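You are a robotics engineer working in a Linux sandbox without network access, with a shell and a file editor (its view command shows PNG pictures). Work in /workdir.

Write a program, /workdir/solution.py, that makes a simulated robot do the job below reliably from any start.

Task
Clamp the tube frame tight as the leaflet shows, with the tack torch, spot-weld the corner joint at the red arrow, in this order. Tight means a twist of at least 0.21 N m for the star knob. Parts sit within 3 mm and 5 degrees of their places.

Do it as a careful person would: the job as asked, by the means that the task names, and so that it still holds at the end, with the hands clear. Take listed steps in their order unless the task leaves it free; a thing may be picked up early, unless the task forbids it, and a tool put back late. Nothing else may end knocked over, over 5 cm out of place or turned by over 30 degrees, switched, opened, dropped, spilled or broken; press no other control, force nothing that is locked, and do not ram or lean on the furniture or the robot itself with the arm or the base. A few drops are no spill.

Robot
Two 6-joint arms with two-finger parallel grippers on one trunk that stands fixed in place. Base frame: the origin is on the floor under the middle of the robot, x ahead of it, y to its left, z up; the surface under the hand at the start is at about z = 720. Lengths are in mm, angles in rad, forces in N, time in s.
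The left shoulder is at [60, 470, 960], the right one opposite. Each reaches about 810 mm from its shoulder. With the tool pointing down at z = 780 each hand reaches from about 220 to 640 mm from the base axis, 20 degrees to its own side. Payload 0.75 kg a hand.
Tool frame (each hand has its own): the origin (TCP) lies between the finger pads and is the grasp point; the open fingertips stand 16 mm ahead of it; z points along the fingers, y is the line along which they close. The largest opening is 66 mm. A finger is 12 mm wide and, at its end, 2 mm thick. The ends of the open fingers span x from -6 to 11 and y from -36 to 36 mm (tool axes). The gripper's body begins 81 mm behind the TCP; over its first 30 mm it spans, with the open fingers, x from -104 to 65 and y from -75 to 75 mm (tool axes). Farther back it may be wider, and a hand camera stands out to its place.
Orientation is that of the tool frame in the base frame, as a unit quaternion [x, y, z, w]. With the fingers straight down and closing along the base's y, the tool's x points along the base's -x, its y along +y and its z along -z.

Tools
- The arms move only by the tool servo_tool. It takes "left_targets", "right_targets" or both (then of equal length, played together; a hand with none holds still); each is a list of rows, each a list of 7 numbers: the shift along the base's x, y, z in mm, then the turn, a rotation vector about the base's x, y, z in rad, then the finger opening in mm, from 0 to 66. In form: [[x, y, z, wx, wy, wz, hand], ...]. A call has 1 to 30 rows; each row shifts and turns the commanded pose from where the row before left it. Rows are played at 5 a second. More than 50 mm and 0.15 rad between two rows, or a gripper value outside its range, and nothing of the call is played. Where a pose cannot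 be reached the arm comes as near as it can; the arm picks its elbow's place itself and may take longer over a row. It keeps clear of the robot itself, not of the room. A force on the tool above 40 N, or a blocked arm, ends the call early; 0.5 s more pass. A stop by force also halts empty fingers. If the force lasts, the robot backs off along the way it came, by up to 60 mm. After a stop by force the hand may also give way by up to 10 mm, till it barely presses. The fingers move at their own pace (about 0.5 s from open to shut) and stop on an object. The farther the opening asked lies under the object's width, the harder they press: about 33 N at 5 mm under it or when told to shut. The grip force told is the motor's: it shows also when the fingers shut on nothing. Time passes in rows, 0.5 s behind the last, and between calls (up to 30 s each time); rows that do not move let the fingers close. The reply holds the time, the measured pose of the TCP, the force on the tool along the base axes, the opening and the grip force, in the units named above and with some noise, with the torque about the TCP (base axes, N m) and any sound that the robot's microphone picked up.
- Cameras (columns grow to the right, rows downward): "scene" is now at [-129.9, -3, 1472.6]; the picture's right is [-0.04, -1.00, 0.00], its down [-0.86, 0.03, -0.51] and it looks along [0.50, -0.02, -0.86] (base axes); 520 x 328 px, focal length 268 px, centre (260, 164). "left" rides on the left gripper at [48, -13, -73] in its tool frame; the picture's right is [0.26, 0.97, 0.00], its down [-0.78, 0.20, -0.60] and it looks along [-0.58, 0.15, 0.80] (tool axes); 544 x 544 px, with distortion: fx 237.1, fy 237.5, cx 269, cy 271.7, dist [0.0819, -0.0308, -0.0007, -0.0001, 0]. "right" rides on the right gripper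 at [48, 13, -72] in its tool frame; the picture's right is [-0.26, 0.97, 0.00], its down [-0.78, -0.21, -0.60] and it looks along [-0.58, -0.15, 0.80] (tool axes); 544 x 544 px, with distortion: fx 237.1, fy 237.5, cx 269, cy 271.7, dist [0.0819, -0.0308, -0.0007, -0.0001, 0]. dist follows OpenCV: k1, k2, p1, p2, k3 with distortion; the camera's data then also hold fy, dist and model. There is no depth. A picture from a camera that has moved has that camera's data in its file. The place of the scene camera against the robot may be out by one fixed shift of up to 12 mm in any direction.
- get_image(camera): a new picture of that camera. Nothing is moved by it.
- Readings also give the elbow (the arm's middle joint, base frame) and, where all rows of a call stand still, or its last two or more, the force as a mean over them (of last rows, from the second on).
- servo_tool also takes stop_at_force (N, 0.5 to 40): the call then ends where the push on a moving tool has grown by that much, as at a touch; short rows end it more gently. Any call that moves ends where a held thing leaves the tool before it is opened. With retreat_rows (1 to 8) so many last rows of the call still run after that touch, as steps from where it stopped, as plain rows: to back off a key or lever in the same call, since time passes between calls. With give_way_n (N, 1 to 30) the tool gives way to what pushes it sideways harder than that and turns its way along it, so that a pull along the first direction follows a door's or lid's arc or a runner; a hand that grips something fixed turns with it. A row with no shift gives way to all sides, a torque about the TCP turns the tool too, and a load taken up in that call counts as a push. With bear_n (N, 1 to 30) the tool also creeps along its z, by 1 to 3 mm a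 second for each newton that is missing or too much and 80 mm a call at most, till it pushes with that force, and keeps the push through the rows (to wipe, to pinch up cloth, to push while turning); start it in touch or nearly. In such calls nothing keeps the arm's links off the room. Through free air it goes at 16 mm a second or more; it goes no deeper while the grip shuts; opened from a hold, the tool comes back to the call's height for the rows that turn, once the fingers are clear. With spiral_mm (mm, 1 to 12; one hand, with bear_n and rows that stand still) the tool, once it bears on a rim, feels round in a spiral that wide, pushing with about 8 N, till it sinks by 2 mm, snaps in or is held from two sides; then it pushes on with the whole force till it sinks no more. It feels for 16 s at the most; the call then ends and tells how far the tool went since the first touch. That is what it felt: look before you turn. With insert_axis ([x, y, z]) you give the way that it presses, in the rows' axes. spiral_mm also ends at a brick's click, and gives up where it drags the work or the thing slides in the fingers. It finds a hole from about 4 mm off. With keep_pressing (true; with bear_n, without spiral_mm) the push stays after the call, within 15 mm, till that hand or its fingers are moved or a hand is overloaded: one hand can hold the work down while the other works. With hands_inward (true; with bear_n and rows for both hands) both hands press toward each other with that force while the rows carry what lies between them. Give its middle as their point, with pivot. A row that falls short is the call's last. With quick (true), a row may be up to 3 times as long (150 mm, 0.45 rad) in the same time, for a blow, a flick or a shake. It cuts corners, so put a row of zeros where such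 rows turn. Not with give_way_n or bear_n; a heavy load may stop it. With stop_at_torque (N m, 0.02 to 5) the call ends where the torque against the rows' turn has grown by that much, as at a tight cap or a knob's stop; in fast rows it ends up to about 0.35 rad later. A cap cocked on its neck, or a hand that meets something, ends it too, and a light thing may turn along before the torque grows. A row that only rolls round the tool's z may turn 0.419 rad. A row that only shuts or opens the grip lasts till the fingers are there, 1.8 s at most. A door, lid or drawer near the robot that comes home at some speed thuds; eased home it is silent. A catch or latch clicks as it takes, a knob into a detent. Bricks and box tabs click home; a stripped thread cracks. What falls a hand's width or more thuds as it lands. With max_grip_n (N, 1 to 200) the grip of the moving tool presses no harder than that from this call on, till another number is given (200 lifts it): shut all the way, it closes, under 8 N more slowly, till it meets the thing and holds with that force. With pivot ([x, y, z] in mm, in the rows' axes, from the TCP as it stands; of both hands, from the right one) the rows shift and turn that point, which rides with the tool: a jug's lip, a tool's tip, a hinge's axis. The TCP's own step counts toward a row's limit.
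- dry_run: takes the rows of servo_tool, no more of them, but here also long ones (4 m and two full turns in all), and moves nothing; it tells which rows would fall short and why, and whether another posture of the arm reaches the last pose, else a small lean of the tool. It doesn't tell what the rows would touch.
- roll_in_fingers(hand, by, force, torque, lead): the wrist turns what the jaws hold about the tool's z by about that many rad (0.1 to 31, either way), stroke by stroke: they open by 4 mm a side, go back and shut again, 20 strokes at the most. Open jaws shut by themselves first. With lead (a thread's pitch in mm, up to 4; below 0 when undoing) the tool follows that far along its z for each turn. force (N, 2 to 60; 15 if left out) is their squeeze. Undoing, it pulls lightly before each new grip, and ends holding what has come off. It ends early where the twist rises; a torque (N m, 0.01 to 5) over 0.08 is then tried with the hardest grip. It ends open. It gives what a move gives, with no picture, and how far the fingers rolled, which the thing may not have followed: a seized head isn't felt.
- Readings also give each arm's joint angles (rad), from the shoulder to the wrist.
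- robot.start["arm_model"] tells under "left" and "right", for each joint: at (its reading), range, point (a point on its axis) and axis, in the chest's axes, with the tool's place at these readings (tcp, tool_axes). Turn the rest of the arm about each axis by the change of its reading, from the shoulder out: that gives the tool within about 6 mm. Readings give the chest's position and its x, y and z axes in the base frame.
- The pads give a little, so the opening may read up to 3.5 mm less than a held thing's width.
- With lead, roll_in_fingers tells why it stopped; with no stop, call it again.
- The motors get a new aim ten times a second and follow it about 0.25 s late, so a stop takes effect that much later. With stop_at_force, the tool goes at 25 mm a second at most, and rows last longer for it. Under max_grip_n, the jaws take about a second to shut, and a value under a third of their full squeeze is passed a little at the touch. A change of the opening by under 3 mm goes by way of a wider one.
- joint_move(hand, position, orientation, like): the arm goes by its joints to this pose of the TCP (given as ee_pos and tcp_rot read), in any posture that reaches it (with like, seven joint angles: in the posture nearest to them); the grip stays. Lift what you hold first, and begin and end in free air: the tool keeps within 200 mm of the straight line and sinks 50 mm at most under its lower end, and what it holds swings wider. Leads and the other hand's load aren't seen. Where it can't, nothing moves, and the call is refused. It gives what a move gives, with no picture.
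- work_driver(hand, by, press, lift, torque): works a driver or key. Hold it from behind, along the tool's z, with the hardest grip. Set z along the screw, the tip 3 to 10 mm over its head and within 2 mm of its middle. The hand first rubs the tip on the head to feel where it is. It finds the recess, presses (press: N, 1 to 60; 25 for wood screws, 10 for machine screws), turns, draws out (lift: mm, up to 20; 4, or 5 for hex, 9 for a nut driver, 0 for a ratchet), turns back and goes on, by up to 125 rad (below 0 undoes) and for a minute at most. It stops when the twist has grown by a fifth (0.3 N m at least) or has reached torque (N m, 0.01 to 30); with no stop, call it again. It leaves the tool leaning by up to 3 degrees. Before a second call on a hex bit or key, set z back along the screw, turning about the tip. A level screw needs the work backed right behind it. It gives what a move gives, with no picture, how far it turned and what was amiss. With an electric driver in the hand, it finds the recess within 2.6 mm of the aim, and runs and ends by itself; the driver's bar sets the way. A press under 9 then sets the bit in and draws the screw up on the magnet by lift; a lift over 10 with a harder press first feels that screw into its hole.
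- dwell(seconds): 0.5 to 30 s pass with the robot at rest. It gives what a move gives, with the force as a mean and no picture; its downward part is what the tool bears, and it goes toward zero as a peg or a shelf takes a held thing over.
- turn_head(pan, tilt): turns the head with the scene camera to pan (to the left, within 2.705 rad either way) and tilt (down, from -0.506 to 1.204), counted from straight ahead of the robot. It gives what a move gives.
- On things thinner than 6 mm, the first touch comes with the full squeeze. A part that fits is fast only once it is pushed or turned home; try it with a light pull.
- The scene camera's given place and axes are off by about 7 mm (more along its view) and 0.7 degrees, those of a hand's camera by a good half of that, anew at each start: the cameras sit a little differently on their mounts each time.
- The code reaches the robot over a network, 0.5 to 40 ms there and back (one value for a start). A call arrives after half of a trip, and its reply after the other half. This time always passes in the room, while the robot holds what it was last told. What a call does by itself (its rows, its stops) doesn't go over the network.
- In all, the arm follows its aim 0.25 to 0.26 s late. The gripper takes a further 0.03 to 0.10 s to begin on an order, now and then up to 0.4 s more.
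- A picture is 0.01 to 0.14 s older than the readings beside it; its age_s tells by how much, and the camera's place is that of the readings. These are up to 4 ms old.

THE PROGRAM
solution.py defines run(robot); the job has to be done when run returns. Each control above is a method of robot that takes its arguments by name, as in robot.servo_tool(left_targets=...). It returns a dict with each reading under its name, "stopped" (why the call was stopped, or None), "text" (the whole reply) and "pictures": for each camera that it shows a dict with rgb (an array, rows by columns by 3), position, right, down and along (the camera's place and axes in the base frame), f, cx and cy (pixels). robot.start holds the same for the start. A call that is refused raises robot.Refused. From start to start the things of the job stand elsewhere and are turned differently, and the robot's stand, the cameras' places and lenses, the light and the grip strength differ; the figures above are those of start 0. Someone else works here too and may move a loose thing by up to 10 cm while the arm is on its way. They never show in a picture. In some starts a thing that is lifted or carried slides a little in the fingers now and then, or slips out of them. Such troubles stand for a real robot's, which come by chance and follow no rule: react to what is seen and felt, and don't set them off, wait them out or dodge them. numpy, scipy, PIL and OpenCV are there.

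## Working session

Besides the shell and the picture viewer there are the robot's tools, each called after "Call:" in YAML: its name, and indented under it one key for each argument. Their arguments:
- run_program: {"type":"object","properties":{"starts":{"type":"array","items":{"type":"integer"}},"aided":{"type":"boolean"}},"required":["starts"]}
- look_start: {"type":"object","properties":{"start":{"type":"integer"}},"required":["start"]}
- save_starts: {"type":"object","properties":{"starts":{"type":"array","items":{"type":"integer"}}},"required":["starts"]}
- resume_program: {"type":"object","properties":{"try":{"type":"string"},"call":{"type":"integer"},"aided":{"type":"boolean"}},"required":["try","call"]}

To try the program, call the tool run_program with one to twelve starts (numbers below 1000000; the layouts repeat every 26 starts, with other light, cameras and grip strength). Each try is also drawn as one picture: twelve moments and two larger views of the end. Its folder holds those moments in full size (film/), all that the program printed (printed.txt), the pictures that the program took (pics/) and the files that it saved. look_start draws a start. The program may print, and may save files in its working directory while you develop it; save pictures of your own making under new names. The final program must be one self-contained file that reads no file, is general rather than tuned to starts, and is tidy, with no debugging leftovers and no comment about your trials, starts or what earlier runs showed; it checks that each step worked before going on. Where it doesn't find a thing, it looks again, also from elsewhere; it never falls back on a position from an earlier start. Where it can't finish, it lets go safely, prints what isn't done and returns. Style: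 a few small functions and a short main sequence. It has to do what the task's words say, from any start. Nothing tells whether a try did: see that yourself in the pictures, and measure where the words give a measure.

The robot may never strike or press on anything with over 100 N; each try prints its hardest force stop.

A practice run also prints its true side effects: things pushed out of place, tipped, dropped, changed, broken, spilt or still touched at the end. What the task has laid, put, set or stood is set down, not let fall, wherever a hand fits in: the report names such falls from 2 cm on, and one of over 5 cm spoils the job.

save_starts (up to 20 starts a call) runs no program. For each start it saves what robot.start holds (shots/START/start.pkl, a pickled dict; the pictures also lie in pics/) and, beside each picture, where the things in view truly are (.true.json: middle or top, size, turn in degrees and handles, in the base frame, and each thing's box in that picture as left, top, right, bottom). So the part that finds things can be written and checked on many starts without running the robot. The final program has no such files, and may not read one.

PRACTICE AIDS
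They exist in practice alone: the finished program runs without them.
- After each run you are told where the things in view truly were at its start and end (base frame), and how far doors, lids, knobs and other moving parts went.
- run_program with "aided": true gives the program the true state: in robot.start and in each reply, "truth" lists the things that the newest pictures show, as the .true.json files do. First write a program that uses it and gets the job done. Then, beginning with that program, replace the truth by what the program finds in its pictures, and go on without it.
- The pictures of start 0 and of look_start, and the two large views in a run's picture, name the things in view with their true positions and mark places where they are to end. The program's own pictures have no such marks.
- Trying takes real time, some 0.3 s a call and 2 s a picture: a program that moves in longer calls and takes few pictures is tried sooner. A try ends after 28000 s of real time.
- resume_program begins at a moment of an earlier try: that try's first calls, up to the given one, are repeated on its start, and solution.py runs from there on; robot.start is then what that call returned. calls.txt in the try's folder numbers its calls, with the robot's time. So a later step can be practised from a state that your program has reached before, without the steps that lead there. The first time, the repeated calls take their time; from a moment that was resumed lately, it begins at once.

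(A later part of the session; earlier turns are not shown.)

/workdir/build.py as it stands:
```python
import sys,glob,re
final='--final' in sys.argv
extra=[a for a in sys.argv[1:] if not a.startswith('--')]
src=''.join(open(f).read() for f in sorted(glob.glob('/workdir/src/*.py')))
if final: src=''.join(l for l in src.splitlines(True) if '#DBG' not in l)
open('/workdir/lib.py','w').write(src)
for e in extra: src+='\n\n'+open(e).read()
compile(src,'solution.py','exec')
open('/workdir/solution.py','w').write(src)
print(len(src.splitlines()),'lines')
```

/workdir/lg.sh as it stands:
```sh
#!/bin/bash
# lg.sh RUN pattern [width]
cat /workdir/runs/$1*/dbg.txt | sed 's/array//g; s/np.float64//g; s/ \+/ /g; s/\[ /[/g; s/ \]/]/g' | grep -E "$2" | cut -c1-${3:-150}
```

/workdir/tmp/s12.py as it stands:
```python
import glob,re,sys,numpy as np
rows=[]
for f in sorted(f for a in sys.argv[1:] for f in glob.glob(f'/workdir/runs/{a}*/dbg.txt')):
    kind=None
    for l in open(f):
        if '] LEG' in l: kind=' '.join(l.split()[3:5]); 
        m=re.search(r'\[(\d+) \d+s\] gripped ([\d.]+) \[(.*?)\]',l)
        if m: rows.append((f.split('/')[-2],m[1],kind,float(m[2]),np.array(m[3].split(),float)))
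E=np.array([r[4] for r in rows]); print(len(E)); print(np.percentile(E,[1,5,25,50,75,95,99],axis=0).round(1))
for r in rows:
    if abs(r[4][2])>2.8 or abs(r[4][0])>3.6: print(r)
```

Call:
run_program:
  starts: [300,301,302,303,304,305,306,307,308,309,310,311]
  aided: true

```text
start 300: the program ran to its end; ended at 1402 s after 793 calls; force stops 0; side effects: none; picture: runs/065_start300/film.png
truly, at the start (base frame, mm): long tube middle [459.0, 167.0, 730.0], turned 2.0 degrees; long tube middle [535.0, 218.0, 730.0], turned 1.0 degrees; cross tube middle [401.0, 267.0, 730.0], turned -7.0 degrees; cross tube middle [605.0, 266.0, 730.0], turned 0.0 degrees; cross tube middle [379.0, 323.0, 730.0], turned 0.0 degrees; cross tube middle [584.0, 328.0, 730.0], turned 3.0 degrees; short tube middle [344.0, -269.0, 730.0], turned -5.0 degrees; short tube middle [349.0, -385.0, 730.0], turned -8.0 degrees; short tube middle [503.0, -291.0, 730.0], turned -107.0 degrees; short tube middle [486.0, -410.0, 730.0], turned -161.0 degrees; short tube middle [592.0, -272.0, 730.0], turned 16.0 degrees; short tube middle [661.0, -397.0, 730.0], turned -97.0 degrees; clamp bar middle [468.0, 420.0, 725.0], turned -18.0 degrees; star knob middle [405.0, -514.0, 730.0], turned 106.0 degrees; tack torch middle [497.0, -480.0, 800.0], turned 180.0 degrees; frame jig middle [465.0, -60.0, 746.0], turned -90.0 degrees
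truly, at the end (base frame, mm): long tube middle [375.0, -60.0, 742.0], turned 90.0 degrees; long tube middle [555.0, -60.0, 742.0], turned -90.0 degrees; cross tube middle [466.0, -210.0, 742.0], turned -180.0 degrees; cross tube middle [464.0, 90.0, 742.0], turned 0.0 degrees; cross tube middle [466.0, -110.0, 742.0], turned -180.0 degrees; cross tube middle [466.0, -10.0, 742.0], turned 0.0 degrees; short tube middle [430.0, 41.0, 742.0], turned -90.0 degrees; short tube middle [430.0, -161.0, 742.0], turned 90.0 degrees; short tube middle [500.0, -160.0, 742.0], turned 90.0 degrees; short tube middle [500.0, -61.0, 742.0], turned 90.0 degrees; short tube middle [500.0, 41.0, 742.0], turned 90.0 degrees; short tube middle [430.0, -59.0, 742.0], turned -90.0 degrees; clamp bar middle [464.0, -59.0, 757.0], turned 90.0 degrees; star knob middle [465.0, 40.0, 772.0], turned 38.0 degrees; star knob middle [465.0, -160.0, 772.0], turned -107.0 degrees; tack torch middle [497.0, -481.0, 800.0], turned -180.0 degrees
truly, parts that move: weld start button slides from 0 (shut) to 4 (open) mm: -0 at the start, -0 to -0 on the way, -0 at the end
The knob is tight at 0.36 N m.
The knob is tight at 0.36 N m.
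real 1532 s

start 301: the program ran to its end; ended at 1731 s after 954 calls; force stops 0; side effects: none; picture: runs/065_start301/film.png
truly, at the start (base frame, mm): long tube middle [522.0, 156.0, 730.0], turned -4.0 degrees; long tube middle [540.0, 213.0, 730.0], turned 1.0 degrees; cross tube middle [448.0, 266.0, 730.0], turned -4.0 degrees; cross tube middle [632.0, 271.0, 730.0], turned 2.0 degrees; cross tube middle [450.0, 322.0, 730.0], turned 3.0 degrees; cross tube middle [636.0, 321.0, 730.0], turned 4.0 degrees; short tube middle [414.0, -344.0, 730.0], turned -120.0 degrees; short tube middle [358.0, -367.0, 730.0], turned 88.0 degrees; short tube middle [583.0, -260.0, 730.0], turned 0.0 degrees; short tube middle [393.0, -264.0, 730.0], turned -11.0 degrees; short tube middle [730.0, -281.0, 730.0], turned 13.0 degrees; short tube middle [597.0, -328.0, 730.0], turned 31.0 degrees; clamp bar middle [514.0, 425.0, 725.0], turned -15.0 degrees; star knob middle [499.0, -292.0, 730.0], turned 2.0 degrees; star knob middle [525.0, -559.0, 730.0], turned -43.0 degrees; tack torch middle [547.0, -480.0, 800.0], turned 180.0 degrees
truly, at the end (base frame, mm): long tube middle [425.0, -60.0, 742.0], turned -90.0 degrees; long tube middle [605.0, -60.0, 742.0], turned -90.0 degrees; cross tube middle [515.0, -210.0, 742.0], turned -180.0 degrees; cross tube middle [515.0, 90.0, 742.0], turned 0.0 degrees; cross tube middle [515.0, -110.0, 742.0], turned 0.0 degrees; cross tube middle [515.0, -10.0, 742.0], turned 0.0 degrees; short tube middle [480.0, -161.0, 742.0], turned 90.0 degrees; short tube middle [480.0, -60.0, 742.0], turned -90.0 degrees; short tube middle [480.0, 40.0, 742.0], turned 90.0 degrees; short tube middle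 [550.0, 40.0, 742.0], turned 90.0 degrees; short tube middle [550.0, -60.0, 742.0], turned 90.0 degrees; short tube middle [550.0, -161.0, 742.0], turned 90.0 degrees; clamp bar middle [514.0, -61.0, 757.0], turned -90.0 degrees; star knob middle [515.0, 40.0, 772.0], turned 114.0 degrees; star knob middle [515.0, -160.0, 772.0], turned -145.0 degrees; tack torch middle [548.0, -481.0, 800.0], turned 180.0 degrees
Looking again: the short tube slipped out.
Looking again: the short tube slipped out.
The knob is tight at 0.46 N m.
The knob is tight at 0.38 N m.
real 1953 s

start 302: the program ran to its end; ended at 1482 s after 843 calls; force stops 0; side effects: none; picture: runs/065_start302/film.png
truly, at the start (base frame, mm): long tube middle [465.0, 276.0, 730.0], turned 0.0 degrees; long tube middle [417.0, 336.0, 730.0], turned 0.0 degrees; cross tube middle [345.0, 374.0, 730.0], turned -1.0 degrees; cross tube middle [562.0, 406.0, 730.0], turned 3.0 degrees; cross tube middle [362.0, 417.0, 730.0], turned 1.0 degrees; cross tube middle [541.0, 482.0, 730.0], turned -5.0 degrees; short tube middle [281.0, -161.0, 730.0], turned 179.0 degrees; short tube middle [289.0, -230.0, 730.0], turned -91.0 degrees; short tube middle [377.0, -239.0, 730.0], turned 13.0 degrees; short tube middle [329.0, -382.0, 730.0], turned 26.0 degrees; short tube middle [409.0, -184.0, 730.0], turned 11.0 degrees; short tube middle [572.0, -234.0, 730.0], turned -40.0 degrees; clamp bar middle [426.0, 573.0, 725.0], turned 163.0 degrees; star knob middle [315.0, -487.0, 730.0], turned 71.0 degrees; star knob middle [630.0, -162.0, 730.0], turned 101.0 degrees; tack torch middle [448.0, -380.0, 800.0], turned -180.0 degrees
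truly, at the end (base frame, mm): long tube middle [325.0, 40.0, 742.0], turned -90.0 degrees; long tube middle [505.0, 40.0, 742.0], turned 90.0 degrees; cross tube middle [415.0, -110.0, 742.0], turned -180.0 degrees; cross tube middle [416.0, -10.0, 742.0], turned 0.0 degrees; cross tube middle [416.0, 191.0, 742.0], turned 0.0 degrees; cross tube middle [416.0, 91.0, 742.0], turned 0.0 degrees; short tube middle [380.0, 141.0, 742.0], turned 90.0 degrees; short tube middle [380.0, -61.0, 742.0], turned 90.0 degrees; short tube middle [450.0, -61.0, 742.0], turned -90.0 degrees; short tube middle [380.0, 39.0, 742.0], turned -90.0 degrees; short tube middle [450.0, 141.0, 742.0], turned -90.0 degrees; short tube middle [450.0, 41.0, 742.0], turned 90.0 degrees; clamp bar middle [415.0, 40.0, 757.0], turned 90.0 degrees; star knob middle [415.0, -60.0, 772.0], turned -176.0 degrees; star knob middle [415.0, 140.0, 772.0], turned -176.0 degrees; tack torch middle [448.0, -381.0, 800.0], turned 180.0 degrees
The knob is tight at 0.33 N m.
The knob is tight at 0.34 N m.
real 1691 s

start 303: the program ran to its end; ended at 1839 s after 1061 calls; force stops 0; side effects: none; picture: runs/065_start303/film.png
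truly, at the start (base frame, mm): long tube middle [517.0, 115.0, 730.0], turned -8.0 degrees; long tube middle [520.0, 181.0, 730.0], turned 0.0 degrees; cross tube middle [445.0, 225.0, 730.0], turned 0.0 degrees; cross tube middle [666.0, 231.0, 730.0], turned -7.0 degrees; cross tube middle [460.0, 273.0, 730.0], turned 0.0 degrees; cross tube middle [635.0, 275.0, 730.0], turned 0.0 degrees; short tube middle [418.0, -358.0, 730.0], turned -29.0 degrees; short tube middle [422.0, -439.0, 730.0], turned -176.0 degrees; short tube middle [532.0, -330.0, 730.0], turned -10.0 degrees; short tube middle [542.0, -387.0, 730.0], turned -9.0 degrees; short tube middle [694.0, -353.0, 730.0], turned -71.0 degrees; short tube middle [641.0, -459.0, 730.0], turned 73.0 degrees; clamp bar middle [616.0, 379.0, 725.0], turned 165.0 degrees; star knob middle [492.0, -624.0, 730.0], turned -93.0 degrees; tack torch middle [547.0, -530.0, 800.0], turned 180.0 degrees; frame jig middle [515.0, -110.0, 746.0], turned -90.0 degrees
truly, at the end (base frame, mm): long tube middle [425.0, -110.0, 742.0], turned -90.0 degrees; long tube middle [605.0, -110.0, 742.0], turned -90.0 degrees; cross tube middle [515.0, -260.0, 742.0], turned 180.0 degrees; cross tube middle [516.0, -160.0, 742.0], turned 180.0 degrees; cross tube middle [515.0, 40.0, 742.0], turned 0.0 degrees; cross tube middle [516.0, -60.0, 742.0], turned 180.0 degrees; short tube middle [480.0, -9.0, 742.0], turned -90.0 degrees; short tube middle [480.0, -209.0, 742.0], turned -90.0 degrees; short tube middle [550.0, -9.0, 742.0], turned 90.0 degrees; short tube middle [550.0, -210.0, 742.0], turned -90.0 degrees; short tube middle [550.0, -109.0, 742.0], turned 90.0 degrees; short tube middle [480.0, -110.0, 742.0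], turned -90.0 degrees; clamp bar middle [514.0, -109.0, 757.0], turned 90.0 degrees; star knob middle [515.0, -210.0, 772.0], turned -62.0 degrees; star knob middle [515.0, -10.0, 772.0], turned -108.0 degrees; tack torch middle [549.0, -530.0, 800.0], turned -179.0 degrees
Looking again: the long tube is not where it was.
Looking again: the clamp bar is not in its seat.
The knob is tight at 0.40 N m.
The knob is tight at 0.46 N m.
real 2212 s

start 304: the program ran to its end; ended at 1738 s after 1002 calls; force stops 1, the hardest at 40 N; side effects: none; picture: runs/065_start304/film.png
truly, at the start (base frame, mm): long tube middle [546.0, 155.0, 730.0], turned 3.0 degrees; long tube middle [520.0, 227.0, 730.0], turned -3.0 degrees; cross tube middle [435.0, 272.0, 730.0], turned 1.0 degrees; cross tube middle [616.0, 273.0, 730.0], turned -2.0 degrees; cross tube middle [369.0, 416.0, 730.0], turned -93.0 degrees; cross tube middle [598.0, 317.0, 730.0], turned 2.0 degrees; short tube middle [391.0, -276.0, 730.0], turned -4.0 degrees; short tube middle [420.0, -434.0, 730.0], turned 70.0 degrees; short tube middle [501.0, -271.0, 730.0], turned -18.0 degrees; short tube middle [524.0, -350.0, 730.0], turned -103.0 degrees; short tube middle [674.0, -275.0, 730.0], turned 32.0 degrees; short tube middle [642.0, -386.0, 730.0], turned -115.0 degrees; clamp bar middle [563.0, 406.0, 725.0], turned -14.0 degrees; star knob middle [348.0, -79.0, 730.0], turned -100.0 degrees; star knob middle [529.0, -552.0, 730.0], turned 90.0 degrees; tack torch middle [547.0, -480.0, 800.0], turned 180.0 degrees
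truly, at the end (base frame, mm): long tube middle [425.0, -60.0, 742.0], turned -90.0 degrees; long tube middle [605.0, -60.0, 742.0], turned 90.0 degrees; cross tube middle [515.0, -210.0, 742.0], turned -180.0 degrees; cross tube middle [516.0, 90.0, 742.0], turned 0.0 degrees; cross tube middle [514.0, -10.0, 742.0], turned -180.0 degrees; cross tube middle [516.0, -110.0, 742.0], turned -180.0 degrees; short tube middle [480.0, 41.0, 742.0], turned -90.0 degrees; short tube middle [480.0, -59.0, 742.0], turned -90.0 degrees; short tube middle [550.0, 40.0, 742.0], turned 90.0 degrees; short tube middle [480.0, -161.0, 742.0], turned 90.0 degrees; short tube middle [550.0, -161.0, 742.0], turned 90.0 degrees; short tube middle [550.0, -61.0, 742.0], turned -90.0 degrees; clamp bar middle [515.0, -60.0, 757.0], turned -90.0 degrees; star knob middle [515.0, 40.0, 772.0], turned -80.0 degrees; star knob middle [515.0, -160.0, 772.0], turned 47.0 degrees; tack torch middle [548.0, -480.0, 800.0], turned 180.0 degrees
Looking again: the fingers did not get down to the short tube.
Looking again: the clamp bar is not in its seat.
Looking again: the knob is not tight yet.
The knob is tight at 0.41 N m.
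The knob is tight at 0.34 N m.
real 1944 s

start 305: the program ran to its end; ended at 1500 s after 847 calls; force stops 1, the hardest at 40 N; side effects: none; picture: runs/065_start305/film.png
truly, at the start (base frame, mm): long tube middle [455.0, 157.0, 730.0], turned 0.0 degrees; long tube middle [459.0, 211.0, 730.0], turned 6.0 degrees; cross tube middle [393.0, 282.0, 730.0], turned 3.0 degrees; cross tube middle [586.0, 285.0, 730.0], turned 1.0 degrees; cross tube middle [392.0, 327.0, 730.0], turned -5.0 degrees; cross tube middle [603.0, 334.0, 730.0], turned -7.0 degrees; short tube middle [363.0, -301.0, 730.0], turned 9.0 degrees; short tube middle [430.0, -397.0, 730.0], turned 19.0 degrees; short tube middle [478.0, -269.0, 730.0], turned 6.0 degrees; short tube middle [468.0, -320.0, 730.0], turned -5.0 degrees; short tube middle [695.0, -179.0, 730.0], turned 44.0 degrees; short tube middle [623.0, -357.0, 730.0], turned -19.0 degrees; clamp bar middle [470.0, 418.0, 725.0], turned -11.0 degrees; star knob middle [325.0, -510.0, 730.0], turned 110.0 degrees; star knob middle [517.0, -425.0, 730.0], turned 34.0 degrees; tack torch middle [497.0, -480.0, 800.0], turned 180.0 degrees
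truly, at the end (base frame, mm): long tube middle [375.0, -60.0, 742.0], turned 90.0 degrees; long tube middle [555.0, -60.0, 742.0], turned -90.0 degrees; cross tube middle [466.0, -210.0, 742.0], turned -180.0 degrees; cross tube middle [464.0, 90.0, 742.0], turned 0.0 degrees; cross tube middle [464.0, -110.0, 742.0], turned 180.0 degrees; cross tube middle [466.0, -10.0, 742.0], turned 0.0 degrees; short tube middle [430.0, -161.0, 742.0], turned 90.0 degrees; short tube middle [430.0, -61.0, 742.0], turned 90.0 degrees; short tube middle [430.0, 41.0, 742.0], turned 90.0 degrees; short tube middle [500.0, -161.0, 742.0], turned -90.0 degrees; short tube middle [500.0, 40.0, 742.0], turned 90.0 degrees; short tube middle [500.0, -61.0, 742.0], turned 90.0 degrees; clamp bar middle [465.0, -61.0, 757.0], turned 90.0 degrees; star knob middle [465.0, -160.0, 772.0], turned -46.0 degrees; star knob middle [465.0, 40.0, 772.0], turned 129.0 degrees; tack torch middle [499.0, -481.0, 800.0], turned -180.0 degrees
The knob is tight at 0.38 N m.
The knob is tight at 0.47 N m.
real 1620 s

start 306: the program ran to its end; ended at 1617 s after 912 calls; force stops 1, the hardest at 40 N; side effects: none; picture: runs/065_start306/film.png
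truly, at the start (base frame, mm): long tube middle [474.0, 130.0, 730.0], turned -3.0 degrees; long tube middle [503.0, 184.0, 730.0], turned 2.0 degrees; cross tube middle [395.0, 225.0, 730.0], turned 0.0 degrees; cross tube middle [584.0, 234.0, 730.0], turned 2.0 degrees; cross tube middle [399.0, 280.0, 730.0], turned -4.0 degrees; cross tube middle [574.0, 280.0, 730.0], turned -3.0 degrees; short tube middle [286.0, -354.0, 730.0], turned -93.0 degrees; short tube middle [372.0, -342.0, 730.0], turned -126.0 degrees; short tube middle [468.0, -323.0, 730.0], turned 0.0 degrees; short tube middle [558.0, -413.0, 730.0], turned 6.0 degrees; short tube middle [613.0, -244.0, 730.0], turned 91.0 degrees; short tube middle [594.0, -357.0, 730.0], turned -174.0 degrees; clamp bar middle [498.0, 342.0, 725.0], turned 5.0 degrees; star knob middle [348.0, -537.0, 730.0], turned -159.0 degrees; star knob middle [409.0, -434.0, 730.0], turned -39.0 degrees; tack torch middle [497.0, -530.0, 800.0], turned 180.0 degrees
truly, at the end (base frame, mm): long tube middle [375.0, -110.0, 742.0], turned -90.0 degrees; long tube middle [555.0, -110.0, 742.0], turned 90.0 degrees; cross tube middle [466.0, -260.0, 742.0], turned -180.0 degrees; cross tube middle [466.0, 40.0, 742.0], turned 0.0 degrees; cross tube middle [466.0, -160.0, 742.0], turned 0.0 degrees; cross tube middle [466.0, -60.0, 742.0], turned -180.0 degrees; short tube middle [430.0, -9.0, 742.0], turned 90.0 degrees; short tube middle [500.0, -9.0, 742.0], turned -90.0 degrees; short tube middle [430.0, -210.0, 742.0], turned 90.0 degrees; short tube middle [500.0, -109.0, 742.0], turned -90.0 degrees; short tube middle [430.0, -110.0, 742.0], turned 90.0 degrees; short tube middle [500.0, -211.0, 742.0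], turned -90.0 degrees; clamp bar middle [466.0, -109.0, 757.0], turned -90.0 degrees; star knob middle [465.0, -210.0, 772.0], turned -3.0 degrees; star knob middle [465.0, -10.0, 772.0], turned 9.0 degrees; tack torch middle [498.0, -531.0, 800.0], turned -180.0 degrees
Looking again: the short tube is not where it was.
Looking again: the clamp bar is not in its seat.
The knob is tight at 0.41 N m.
The knob is tight at 0.40 N m.
real 1876 s

start 307: the program ran to its end; ended at 1381 s after 791 calls; force stops 0; side effects: none; picture: runs/065_start307/film.png
truly, at the start (base frame, mm): long tube middle [415.0, 231.0, 730.0], turned -2.0 degrees; long tube middle [435.0, 275.0, 730.0], turned 0.0 degrees; cross tube middle [353.0, 322.0, 730.0], turned -8.0 degrees; cross tube middle [535.0, 325.0, 730.0], turned 0.0 degrees; cross tube middle [341.0, 370.0, 730.0], turned 1.0 degrees; cross tube middle [539.0, 417.0, 730.0], turned 9.0 degrees; short tube middle [285.0, -246.0, 730.0], turned -16.0 degrees; short tube middle [283.0, -388.0, 730.0], turned -24.0 degrees; short tube middle [412.0, -255.0, 730.0], turned 1.0 degrees; short tube middle [355.0, -314.0, 730.0], turned 31.0 degrees; short tube middle [653.0, -166.0, 730.0], turned 7.0 degrees; short tube middle [620.0, -218.0, 730.0], turned 14.0 degrees; clamp bar middle [425.0, 490.0, 725.0], turned -7.0 degrees; star knob middle [568.0, -283.0, 730.0], turned -42.0 degrees; tack torch middle [447.0, -430.0, 800.0], turned 180.0 degrees; frame jig middle [415.0, -10.0, 746.0], turned -90.0 degrees
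truly, at the end (base frame, mm): long tube middle [325.0, -10.0, 742.0], turned -90.0 degrees; long tube middle [505.0, -10.0, 742.0], turned 90.0 degrees; cross tube middle [415.0, -160.0, 742.0], turned 180.0 degrees; cross tube middle [416.0, 140.0, 742.0], turned 0.0 degrees; cross tube middle [416.0, -60.0, 742.0], turned -180.0 degrees; cross tube middle [416.0, 40.0, 742.0], turned 0.0 degrees; short tube middle [380.0, -111.0, 742.0], turned 90.0 degrees; short tube middle [380.0, -9.0, 742.0], turned 90.0 degrees; short tube middle [380.0, 90.0, 742.0], turned -90.0 degrees; short tube middle [450.0, -10.0, 742.0], turned -90.0 degrees; short tube middle [450.0, 91.0, 742.0], turned 90.0 degrees; short tube middle [450.0, -111.0, 742.0], turned 90.0 degrees; clamp bar middle [415.0, -10.0, 757.0], turned 90.0 degrees; star knob middle [415.0, 90.0, 772.0], turned -34.0 degrees; star knob middle [415.0, -110.0, 772.0], turned 10.0 degrees; tack torch middle [448.0, -430.0, 800.0], turned -180.0 degrees
Looking again: the short tube slipped out.
Looking again: the short tube is not where it was.
The knob is tight at 0.32 N m.
The knob is tight at 0.39 N m.
real 1452 s

start 308: the program ran to its end; ended at 1506 s after 817 calls; force stops 0; side effects: none; picture: runs/065_start308/film.png
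truly, at the start (base frame, mm): long tube middle [429.0, 224.0, 730.0], turned -1.0 degrees; long tube middle [463.0, 273.0, 730.0], turned 2.0 degrees; cross tube middle [330.0, 366.0, 730.0], turned -1.0 degrees; cross tube middle [582.0, 337.0, 730.0], turned 0.0 degrees; cross tube middle [421.0, 515.0, 730.0], turned -32.0 degrees; cross tube middle [542.0, 382.0, 730.0], turned 3.0 degrees; short tube middle [325.0, -232.0, 730.0], turned -155.0 degrees; short tube middle [337.0, -376.0, 730.0], turned 7.0 degrees; short tube middle [420.0, -245.0, 730.0], turned 0.0 degrees; short tube middle [333.0, -303.0, 730.0], turned -150.0 degrees; short tube middle [529.0, -219.0, 730.0], turned 172.0 degrees; short tube middle [434.0, -318.0, 730.0], turned 147.0 degrees; clamp bar middle [435.0, 425.0, 725.0], turned 0.0 degrees; star knob middle [251.0, -151.0, 730.0], turned 98.0 degrees; star knob middle [401.0, -488.0, 730.0], turned -147.0 degrees; tack torch middle [448.0, -430.0, 800.0], turned -180.0 degrees
truly, at the end (base frame, mm): long tube middle [325.0, -10.0, 742.0], turned -90.0 degrees; long tube middle [505.0, -9.0, 742.0], turned -90.0 degrees; cross tube middle [416.0, 141.0, 742.0], turned 0.0 degrees; cross tube middle [416.0, -160.0, 742.0], turned 0.0 degrees; cross tube middle [416.0, 41.0, 742.0], turned 0.0 degrees; cross tube middle [414.0, -60.0, 742.0], turned 0.0 degrees; short tube middle [380.0, 91.0, 742.0], turned 90.0 degrees; short tube middle [380.0, -9.0, 742.0], turned 90.0 degrees; short tube middle [450.0, -111.0, 742.0], turned -90.0 degrees; short tube middle [380.0, -111.0, 742.0], turned -90.0 degrees; short tube middle [450.0, 90.0, 742.0], turned -90.0 degrees; short tube middle [450.0, -9.0, 742.0], turned -90.0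 degrees; clamp bar middle [414.0, -9.0, 757.0], turned 90.0 degrees; star knob middle [415.0, 90.0, 772.0], turned -29.0 degrees; star knob middle [415.0, -110.0, 772.0], turned -27.0 degrees; tack torch middle [447.0, -431.0, 800.0], turned -180.0 degrees
Looking again: the long tube is not where it was.
Looking again: the cross tube slipped out.
Looking again: the short tube slipped out.
The knob is tight at 0.34 N m.
The knob is tight at 0.34 N m.
real 1612 s

start 309: the program ran to its end; ended at 1471 s after 805 calls; force stops 0; side effects: none; picture: runs/065_start309/film.png
truly, at the start (base frame, mm): long tube middle [503.0, 257.0, 730.0], turned 3.0 degrees; long tube middle [483.0, 332.0, 730.0], turned -1.0 degrees; cross tube middle [385.0, 374.0, 730.0], turned 2.0 degrees; cross tube middle [585.0, 375.0, 730.0], turned 0.0 degrees; cross tube middle [396.0, 466.0, 730.0], turned 148.0 degrees; cross tube middle [588.0, 431.0, 730.0], turned -11.0 degrees; short tube middle [357.0, -199.0, 730.0], turned 9.0 degrees; short tube middle [391.0, -252.0, 730.0], turned 7.0 degrees; short tube middle [483.0, -190.0, 730.0], turned -11.0 degrees; short tube middle [515.0, -314.0, 730.0], turned -1.0 degrees; short tube middle [693.0, -149.0, 730.0], turned 31.0 degrees; short tube middle [488.0, -262.0, 730.0], turned 20.0 degrees; clamp bar middle [459.0, 555.0, 725.0], turned -1.0 degrees; star knob middle [431.0, -457.0, 730.0], turned -67.0 degrees; star knob middle [339.0, -377.0, 730.0], turned -37.0 degrees; tack torch middle [497.0, -380.0, 800.0], turned 180.0 degrees
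truly, at the end (base frame, mm): long tube middle [375.0, 40.0, 742.0], turned -90.0 degrees; long tube middle [555.0, 40.0, 742.0], turned 90.0 degrees; cross tube middle [465.0, -110.0, 742.0], turned -180.0 degrees; cross tube middle [466.0, 190.0, 742.0], turned 0.0 degrees; cross tube middle [464.0, 90.0, 742.0], turned -180.0 degrees; cross tube middle [465.0, -10.0, 742.0], turned 0.0 degrees; short tube middle [430.0, 140.0, 742.0], turned -90.0 degrees; short tube middle [430.0, -61.0, 742.0], turned -90.0 degrees; short tube middle [500.0, 140.0, 742.0], turned 90.0 degrees; short tube middle [430.0, 41.0, 742.0], turned 90.0 degrees; short tube middle [500.0, 40.0, 742.0], turned 90.0 degrees; short tube middle [500.0, -61.0, 742.0], turned -90.0 degrees; clamp bar middle [464.0, 41.0, 757.0], turned 90.0 degrees; star knob middle [465.0, -60.0, 772.0], turned -56.0 degrees; star knob middle [465.0, 140.0, 772.0], turned 89.0 degrees; tack torch middle [499.0, -381.0, 800.0], turned 180.0 degrees
Looking again: the cross tube is not where it was.
The knob is tight at 0.35 N m.
The knob is tight at 0.35 N m.
real 1624 s

start 310: the program ran to its end; ended at 1463 s after 822 calls; force stops 0; side effects: none; picture: runs/065_start310/film.png
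truly, at the start (base frame, mm): long tube middle [465.0, 250.0, 730.0], turned -176.0 degrees; long tube middle [453.0, 320.0, 730.0], turned 1.0 degrees; cross tube middle [386.0, 374.0, 730.0], turned 11.0 degrees; cross tube middle [595.0, 380.0, 730.0], turned -7.0 degrees; cross tube middle [379.0, 429.0, 730.0], turned -1.0 degrees; cross tube middle [572.0, 435.0, 730.0], turned 1.0 degrees; short tube middle [345.0, -236.0, 730.0], turned -118.0 degrees; short tube middle [435.0, -233.0, 730.0], turned 0.0 degrees; short tube middle [464.0, -182.0, 730.0], turned 1.0 degrees; short tube middle [475.0, -305.0, 730.0], turned 72.0 degrees; short tube middle [644.0, -189.0, 730.0], turned 25.0 degrees; short tube middle [590.0, -288.0, 730.0], turned -4.0 degrees; clamp bar middle [526.0, 496.0, 725.0], turned -5.0 degrees; star knob middle [357.0, -424.0, 730.0], turned -3.0 degrees; star knob middle [382.0, -319.0, 730.0], turned -15.0 degrees; tack torch middle [497.0, -380.0, 800.0], turned 180.0 degrees
truly, at the end (base frame, mm): long tube middle [375.0, 40.0, 742.0], turned 90.0 degrees; long tube middle [555.0, 40.0, 742.0], turned 90.0 degrees; cross tube middle [466.0, -110.0, 742.0], turned 180.0 degrees; cross tube middle [466.0, 190.0, 742.0], turned 0.0 degrees; cross tube middle [465.0, -10.0, 742.0], turned 180.0 degrees; cross tube middle [466.0, 90.0, 742.0], turned 0.0 degrees; short tube middle [430.0, -61.0, 742.0], turned 90.0 degrees; short tube middle [430.0, 140.0, 742.0], turned -90.0 degrees; short tube middle [500.0, 140.0, 742.0], turned 90.0 degrees; short tube middle [430.0, 41.0, 742.0], turned -90.0 degrees; short tube middle [500.0, -61.0, 742.0], turned 90.0 degrees; short tube middle [500.0, 40.0, 742.0], turned 90.0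 degrees; clamp bar middle [464.0, 41.0, 757.0], turned 90.0 degrees; star knob middle [465.0, -60.0, 772.0], turned 63.0 degrees; star knob middle [465.0, 140.0, 772.0], turned -162.0 degrees; tack torch middle [500.0, -381.0, 800.0], turned 180.0 degrees
The knob is tight at 0.45 N m.
The knob is tight at 0.43 N m.
real 1597 s

start 311: the program ran to its end; ended at 1493 s after 807 calls; force stops 0; side effects: none; picture: runs/065_start311/film.png
truly, at the start (base frame, mm): long tube middle [510.0, 158.0, 730.0], turned 1.0 degrees; long tube middle [505.0, 215.0, 730.0], turned 7.0 degrees; cross tube middle [377.0, 288.0, 730.0], turned -1.0 degrees; cross tube middle [604.0, 277.0, 730.0], turned -2.0 degrees; cross tube middle [404.0, 325.0, 730.0], turned -1.0 degrees; cross tube middle [668.0, 341.0, 730.0], turned 13.0 degrees; short tube middle [333.0, -284.0, 730.0], turned -156.0 degrees; short tube middle [369.0, -341.0, 730.0], turned -1.0 degrees; short tube middle [484.0, -291.0, 730.0], turned -178.0 degrees; short tube middle [486.0, -350.0, 730.0], turned 149.0 degrees; short tube middle [648.0, -282.0, 730.0], turned -3.0 degrees; short tube middle [564.0, -368.0, 730.0], turned 90.0 degrees; clamp bar middle [454.0, 415.0, 725.0], turned 7.0 degrees; star knob middle [340.0, -397.0, 730.0], turned -32.0 degrees; star knob middle [410.0, -529.0, 730.0], turned 83.0 degrees; tack torch middle [497.0, -480.0, 800.0], turned 180.0 degrees
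truly, at the end (base frame, mm): long tube middle [375.0, -60.0, 742.0], turned -90.0 degrees; long tube middle [555.0, -60.0, 742.0], turned -90.0 degrees; cross tube middle [465.0, -210.0, 742.0], turned -180.0 degrees; cross tube middle [465.0, 90.0, 742.0], turned 0.0 degrees; cross tube middle [466.0, -110.0, 742.0], turned -180.0 degrees; cross tube middle [466.0, -10.0, 742.0], turned 0.0 degrees; short tube middle [430.0, 41.0, 742.0], turned 90.0 degrees; short tube middle [430.0, -161.0, 742.0], turned 90.0 degrees; short tube middle [500.0, 41.0, 742.0], turned 90.0 degrees; short tube middle [500.0, -161.0, 742.0], turned 90.0 degrees; short tube middle [500.0, -59.0, 742.0], turned 90.0 degrees; short tube middle [430.0, -59.0, 742.0], turned 90.0 degrees; clamp bar middle [464.0, -59.0, 757.0], turned 90.0 degrees; star knob middle [465.0, 40.0, 772.0], turned 33.0 degrees; star knob middle [465.0, -160.0, 772.0], turned -165.0 degrees; tack torch middle [497.0, -481.0, 800.0], turned 180.0 degrees
Looking again: the long tube is not where it was.
Looking again: the cross tube had to be pushed clear.
The knob is tight at 0.39 N m.
The knob is tight at 0.40 N m.
real 1660 s
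```

```bash
cd /workdir; python3 tmp/fin.py -b 065; for s in 303 304 306; do echo == $s; ./lg.sh 065_start$s "LEG clamp|lowered|check|AGAIN|cut short" 190 | grep -A14 "LEG clamp" | head -24; done
```

```text
== 303
[590 968s] LEG clamp bar [0. 0.] from [101. 487. -7.] left s 0.0 lean 0.0 cost [20.62 0.81 1.98] [-163. 80. -7.]
[611 1009s] LEG clamp bar [0. 0.] from [-163. 80. -7.] right s 0.0 lean 0.0 cost [4.78 1.48 1.22] True
[633 1043s] lowered [3.1 -0.03 21.22 3.1 0.06 19.56]
[640 1051s] lowered [1.78 -1.93 21.06 1.78 -1.4 19.43]
[647 1060s] lowered [1.78 -0.92 21.35 1.76 0.52 19.]
[652 1064s] lowered [0.14 0.08 13.06 0.12 0.71 16.07]
[663 1076s] check 0.84 (478, 478, 0, 0) [0. -0.82 8.74 0. -1.19 8.93] T-err [0. -1. -1.17] yaw -0.1 tilt 0/0.0
[663 1076s] AGAIN the clamp bar is not in its seat
[665 1081s] LEG clamp bar [0. 0.] from [1. -0. 34.] right s 0.0 lean -10.0 cost [3.62 0.42 1.12] True
[683 1105s] lowered [-0.24 -0.84 13.93 -0.24 -0.52 13.07]
[692 1115s] check 0.84 (474, 474, 0, 0) [-0.02 -0.6 -0.41 -0.02 -0.25 -1.75] T-err [0.57 -1. -1.08] yaw 0.1 tilt 0/0.2
== 304
[553 906s] LEG clamp bar [0. 0.] from [49. 465. -7.] left s -25.0 lean 12.0 cost [25.38 0.75 5.85] [-58. 50. 25.]
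[570 934s] LEG clamp bar [0. 0.] from [-58. 50. 25.] right s 0.0 lean -20.0 cost [9.67 5.73 1.16] True
[589 964s] lowered [1.26 0.42 9.88 1.26 -0.06 11.14]
[600 976s] check 0.84 (461, 461, 0, 0) [-0.02 1.47 8.03 -0.02 1.85 6.69] T-err [0.66 -1. -2.64] yaw 0.1 tilt 0/0.2
[600 976s] AGAIN the clamp bar is not in its seat
[602 982s] LEG clamp bar [0. 0.] from [2. -0. 32.] right s 0.0 lean -20.0 cost [4.5 0.56 1.16] True
[625 1012s] lowered [-0.38 0.41 13.22 -0.38 0.61 12.6]
[636 1023s] check 0.84 (472, 472, 0, 0) [-0.01 0.23 -0.93 -0.02 1. -1.92] T-err [0.61 0. -1.42] yaw 0.1 tilt 0/0.2
[652 1051s] cut short left stopped in row 4 (left hand): the force on the tool passed its limit at 40 N (the readings are from after the stop); the commanded pose is now the measured one t: 
[769 1301s] AGAIN the knob is not tight yet
== 306
[466 781s] LEG clamp bar [0. 0.] from [34. 452. -7.] left s 0.0 lean 0.0 cost [19.81 0.77 1.49] [-163. 80. -7.]
[485 821s] LEG clamp bar [0. 0.] from [-163. 80. -7.] right s 0.0 lean 0.0 cost [4.5 1.48 0.93] True
[505 853s] lowered [-1.64 -0.57 11.44 -1.64 -0.39 10.15]
[507 856s] cut short right stopped in row 1 (right hand): the force on the tool passed its limit at 40 N (the readings are from after the stop); the commanded pose is now the measured one t:
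[516 865s] check 0.84 (468, 468, 0, 0) [-0.01 -0.77 9.12 -0.01 -1.11 8.56] T-err [-0.06 -1. -1.16] yaw -0.1 tilt 0/0.1
[516 865s] AGAIN the clamp bar is not in its seat
[518 870s] LEG clamp bar [0. 0.] from [1. 0. 34.] right s 0.0 lean 0.0 cost [3.25 0.23 0.93] True
[538 896s] lowered [-0.46 0.17 10.45 -0.46 -0.35 10.23]
[547 906s] check 0.84 (472, 472, 0, 0) [0. -0.63 -1.22 0. -0.77 -0.95] T-err [-0.3 -1. -1.08] yaw -0.0 tilt 0/0.0
```

View /workdir/tmp/a.png

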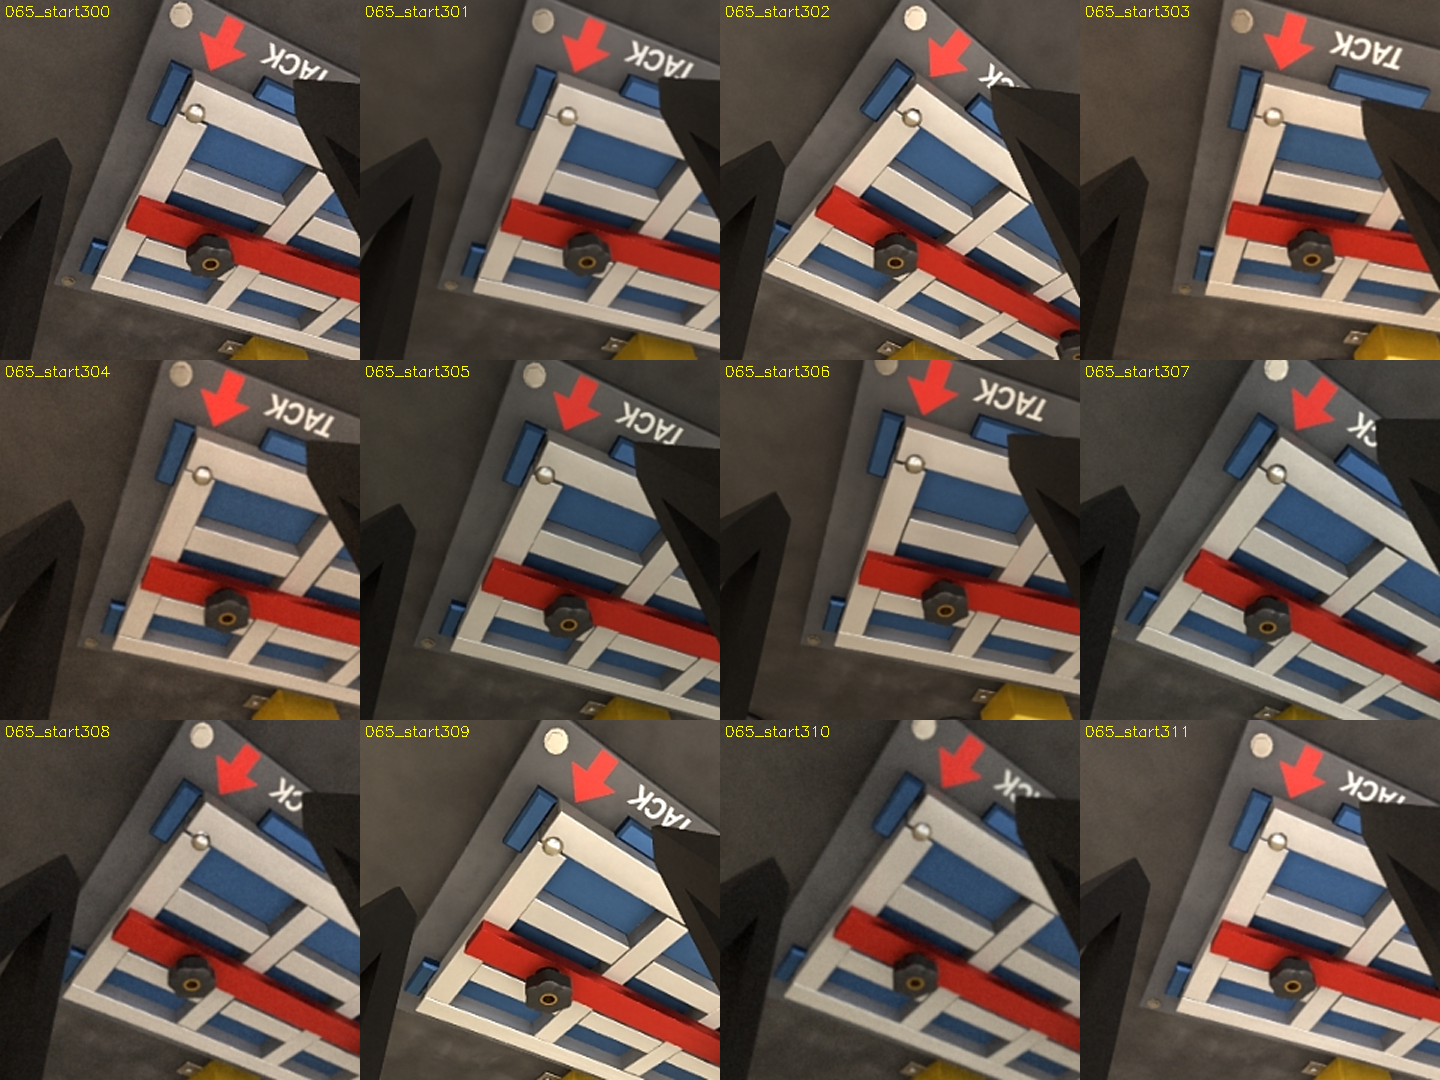

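```bash
cd /workdir; ./lg.sh 065_start304 "LEG star|TURN|AGAIN|cut short|set on|pulled|regrip|twist" 170 | awk -F'[[ ]' '$2>640 && $2<830' | awk 'NR<14 || NR%5==0 || /AGAIN|TURN/' | head -60; ./lg.sh 065_start304 "did not get down" ; ./lg.sh 065_start311 "SHOVE|AGAIN|found" 200; python3 tmp/s12.py 065
```

```text
[650 1047s] set on [0.96 -0.89 -0.21] T-err [0.05 -1.3 -0.21] yaw 42.2 tilt 0/0.2
[652 1051s] cut short left stopped in row 4 (left hand): the force on the tool passed its limit at 40 N (the readings are from after the stop); the commanded pose is now 
[652 1051s] pulled [-0.17 0.17 0.02] T-err [-0.3 -1.11 -0.42] yaw 42.4 tilt 0/0.6
[655 1055s] TURN left lean 24.0 half 45.0
[665 1070s] regrip 31.3 [-0.66 -0.65 -0.66]
[666 1073s] twist -0.03 31.3 2.2 [(153.0, 47.0)]
[669 1080s] regrip 31.0 [-1.11 1.23 -1.28]
[670 1083s] twist -0.08 31.3 4.3 [(59.0, 47.0)]
[674 1090s] regrip 31.3 [-0.67 -1.24 0.5]
[675 1094s] twist -0.09 31.3 1.5 [(-31.0, 46.0)]
[678 1100s] regrip 31.0 [0.26 1.13 -0.61]
[679 1104s] twist -0.08 31.0 2.6 [(-125.0, 46.0)]
[682 1110s] regrip 31.0 [-0.87 -0.41 -1.33]
[686 1120s] regrip 30.2 [-0.2 2.03 0.3]
[695 1142s] twist -0.06 30.2 0.1 [(-136.0, 45.0)]
[706 1168s] regrip 30.2 [-0.32 0.42 0.59]
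[715 1192s] twist -0.06 30.6 2.9 [(130.0, 43.0)]
[726 1219s] regrip 30.6 [0.04 0.6 0.26]
[735 1241s] twist -0.09 30.6 0.4 [(42.0, 41.0)]
[747 1269s] regrip 30.2 [-0.68 0.54 0.01]
[752 1275s] twist -0.1 30.2 2.4 [(147.0, 41.0)]
[759 1285s] twist -0.12 30.6 0.7 [(86.0, 40.0)]
[769 1301s] AGAIN the knob is not tight yet
[771 1305s] TURN left lean 24.0 half 45.0
[784 1325s] twist -0.08 30.6 3.0 [(-19.0, 40.0)]
[792 1337s] twist 0.28 30.2 1.5 [(-74.0, 40.0)]
[794 1339s] TURN left lean 24.0 half 29.999999999999996
[805 1352s] twist 0.28 30.2 1.9 [(-74.0, 40.0)]
[828 1389s] pulled [2.76 2.06 11.02] T-err [-1.1 -0.61 -0.21] yaw 29.9 tilt 2/1.9
[342 560s] AGAIN the fingers did not get down to the short tube
[92 175s] AGAIN the long tube is not where it was
[98 187s] found 2 long tube [102.68 241.11 -2.99] 2.44 False False T-err [-0.32 -0.89 -0.99] yaw 0.2 tilt 0/0.1
[262 454s] SHOVE cross tube [205.46 402.34 -2.] [200.3 424.24 -2.] left [0.33 0.08 -0.94]
[269 487s] AGAIN the cross tube had to be pushed clear
[276 502s] found 2 cross tube [198.47 419.41 -3.85] 2.08 False False T-err [-2.53 -1.59 -1.85] yaw -0.5 tilt 0/0.6
248
[[-3.1 -2.  -1.8]
 [-2.2 -1.5 -1.4]
 [-1.4 -0.7 -0.7]
 [-0.5 -0.1 -0. ]
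 [ 0.4  0.6  0.5]
 [ 2.   1.4  1.4]
 [ 3.   2.   1.8]]
('065_start302', '554', 'star knob', 31.3, array([ 0.91,  1.16, -3.97]))
('065_start306', '554', 'star knob', 30.6, array([-4.42,  0.46, -0.57]))
```

```bash
cd /workdir; python3 build.py --final; cp solution.py tmp/final_066.py; rm -rf tmp/src_1715; cp -r src tmp/src_1715; grep -n "DBG\|log(\|truth\|open(\|pickle" solution.py | head; python3 -m pyflakes solution.py 2>&1 | head
```

```text
1886 lines
280:    alike = abs(np.log(areas[:, None] / BLOCK_AREAS)) < 0.75
python3.13: No module named pyflakes
```

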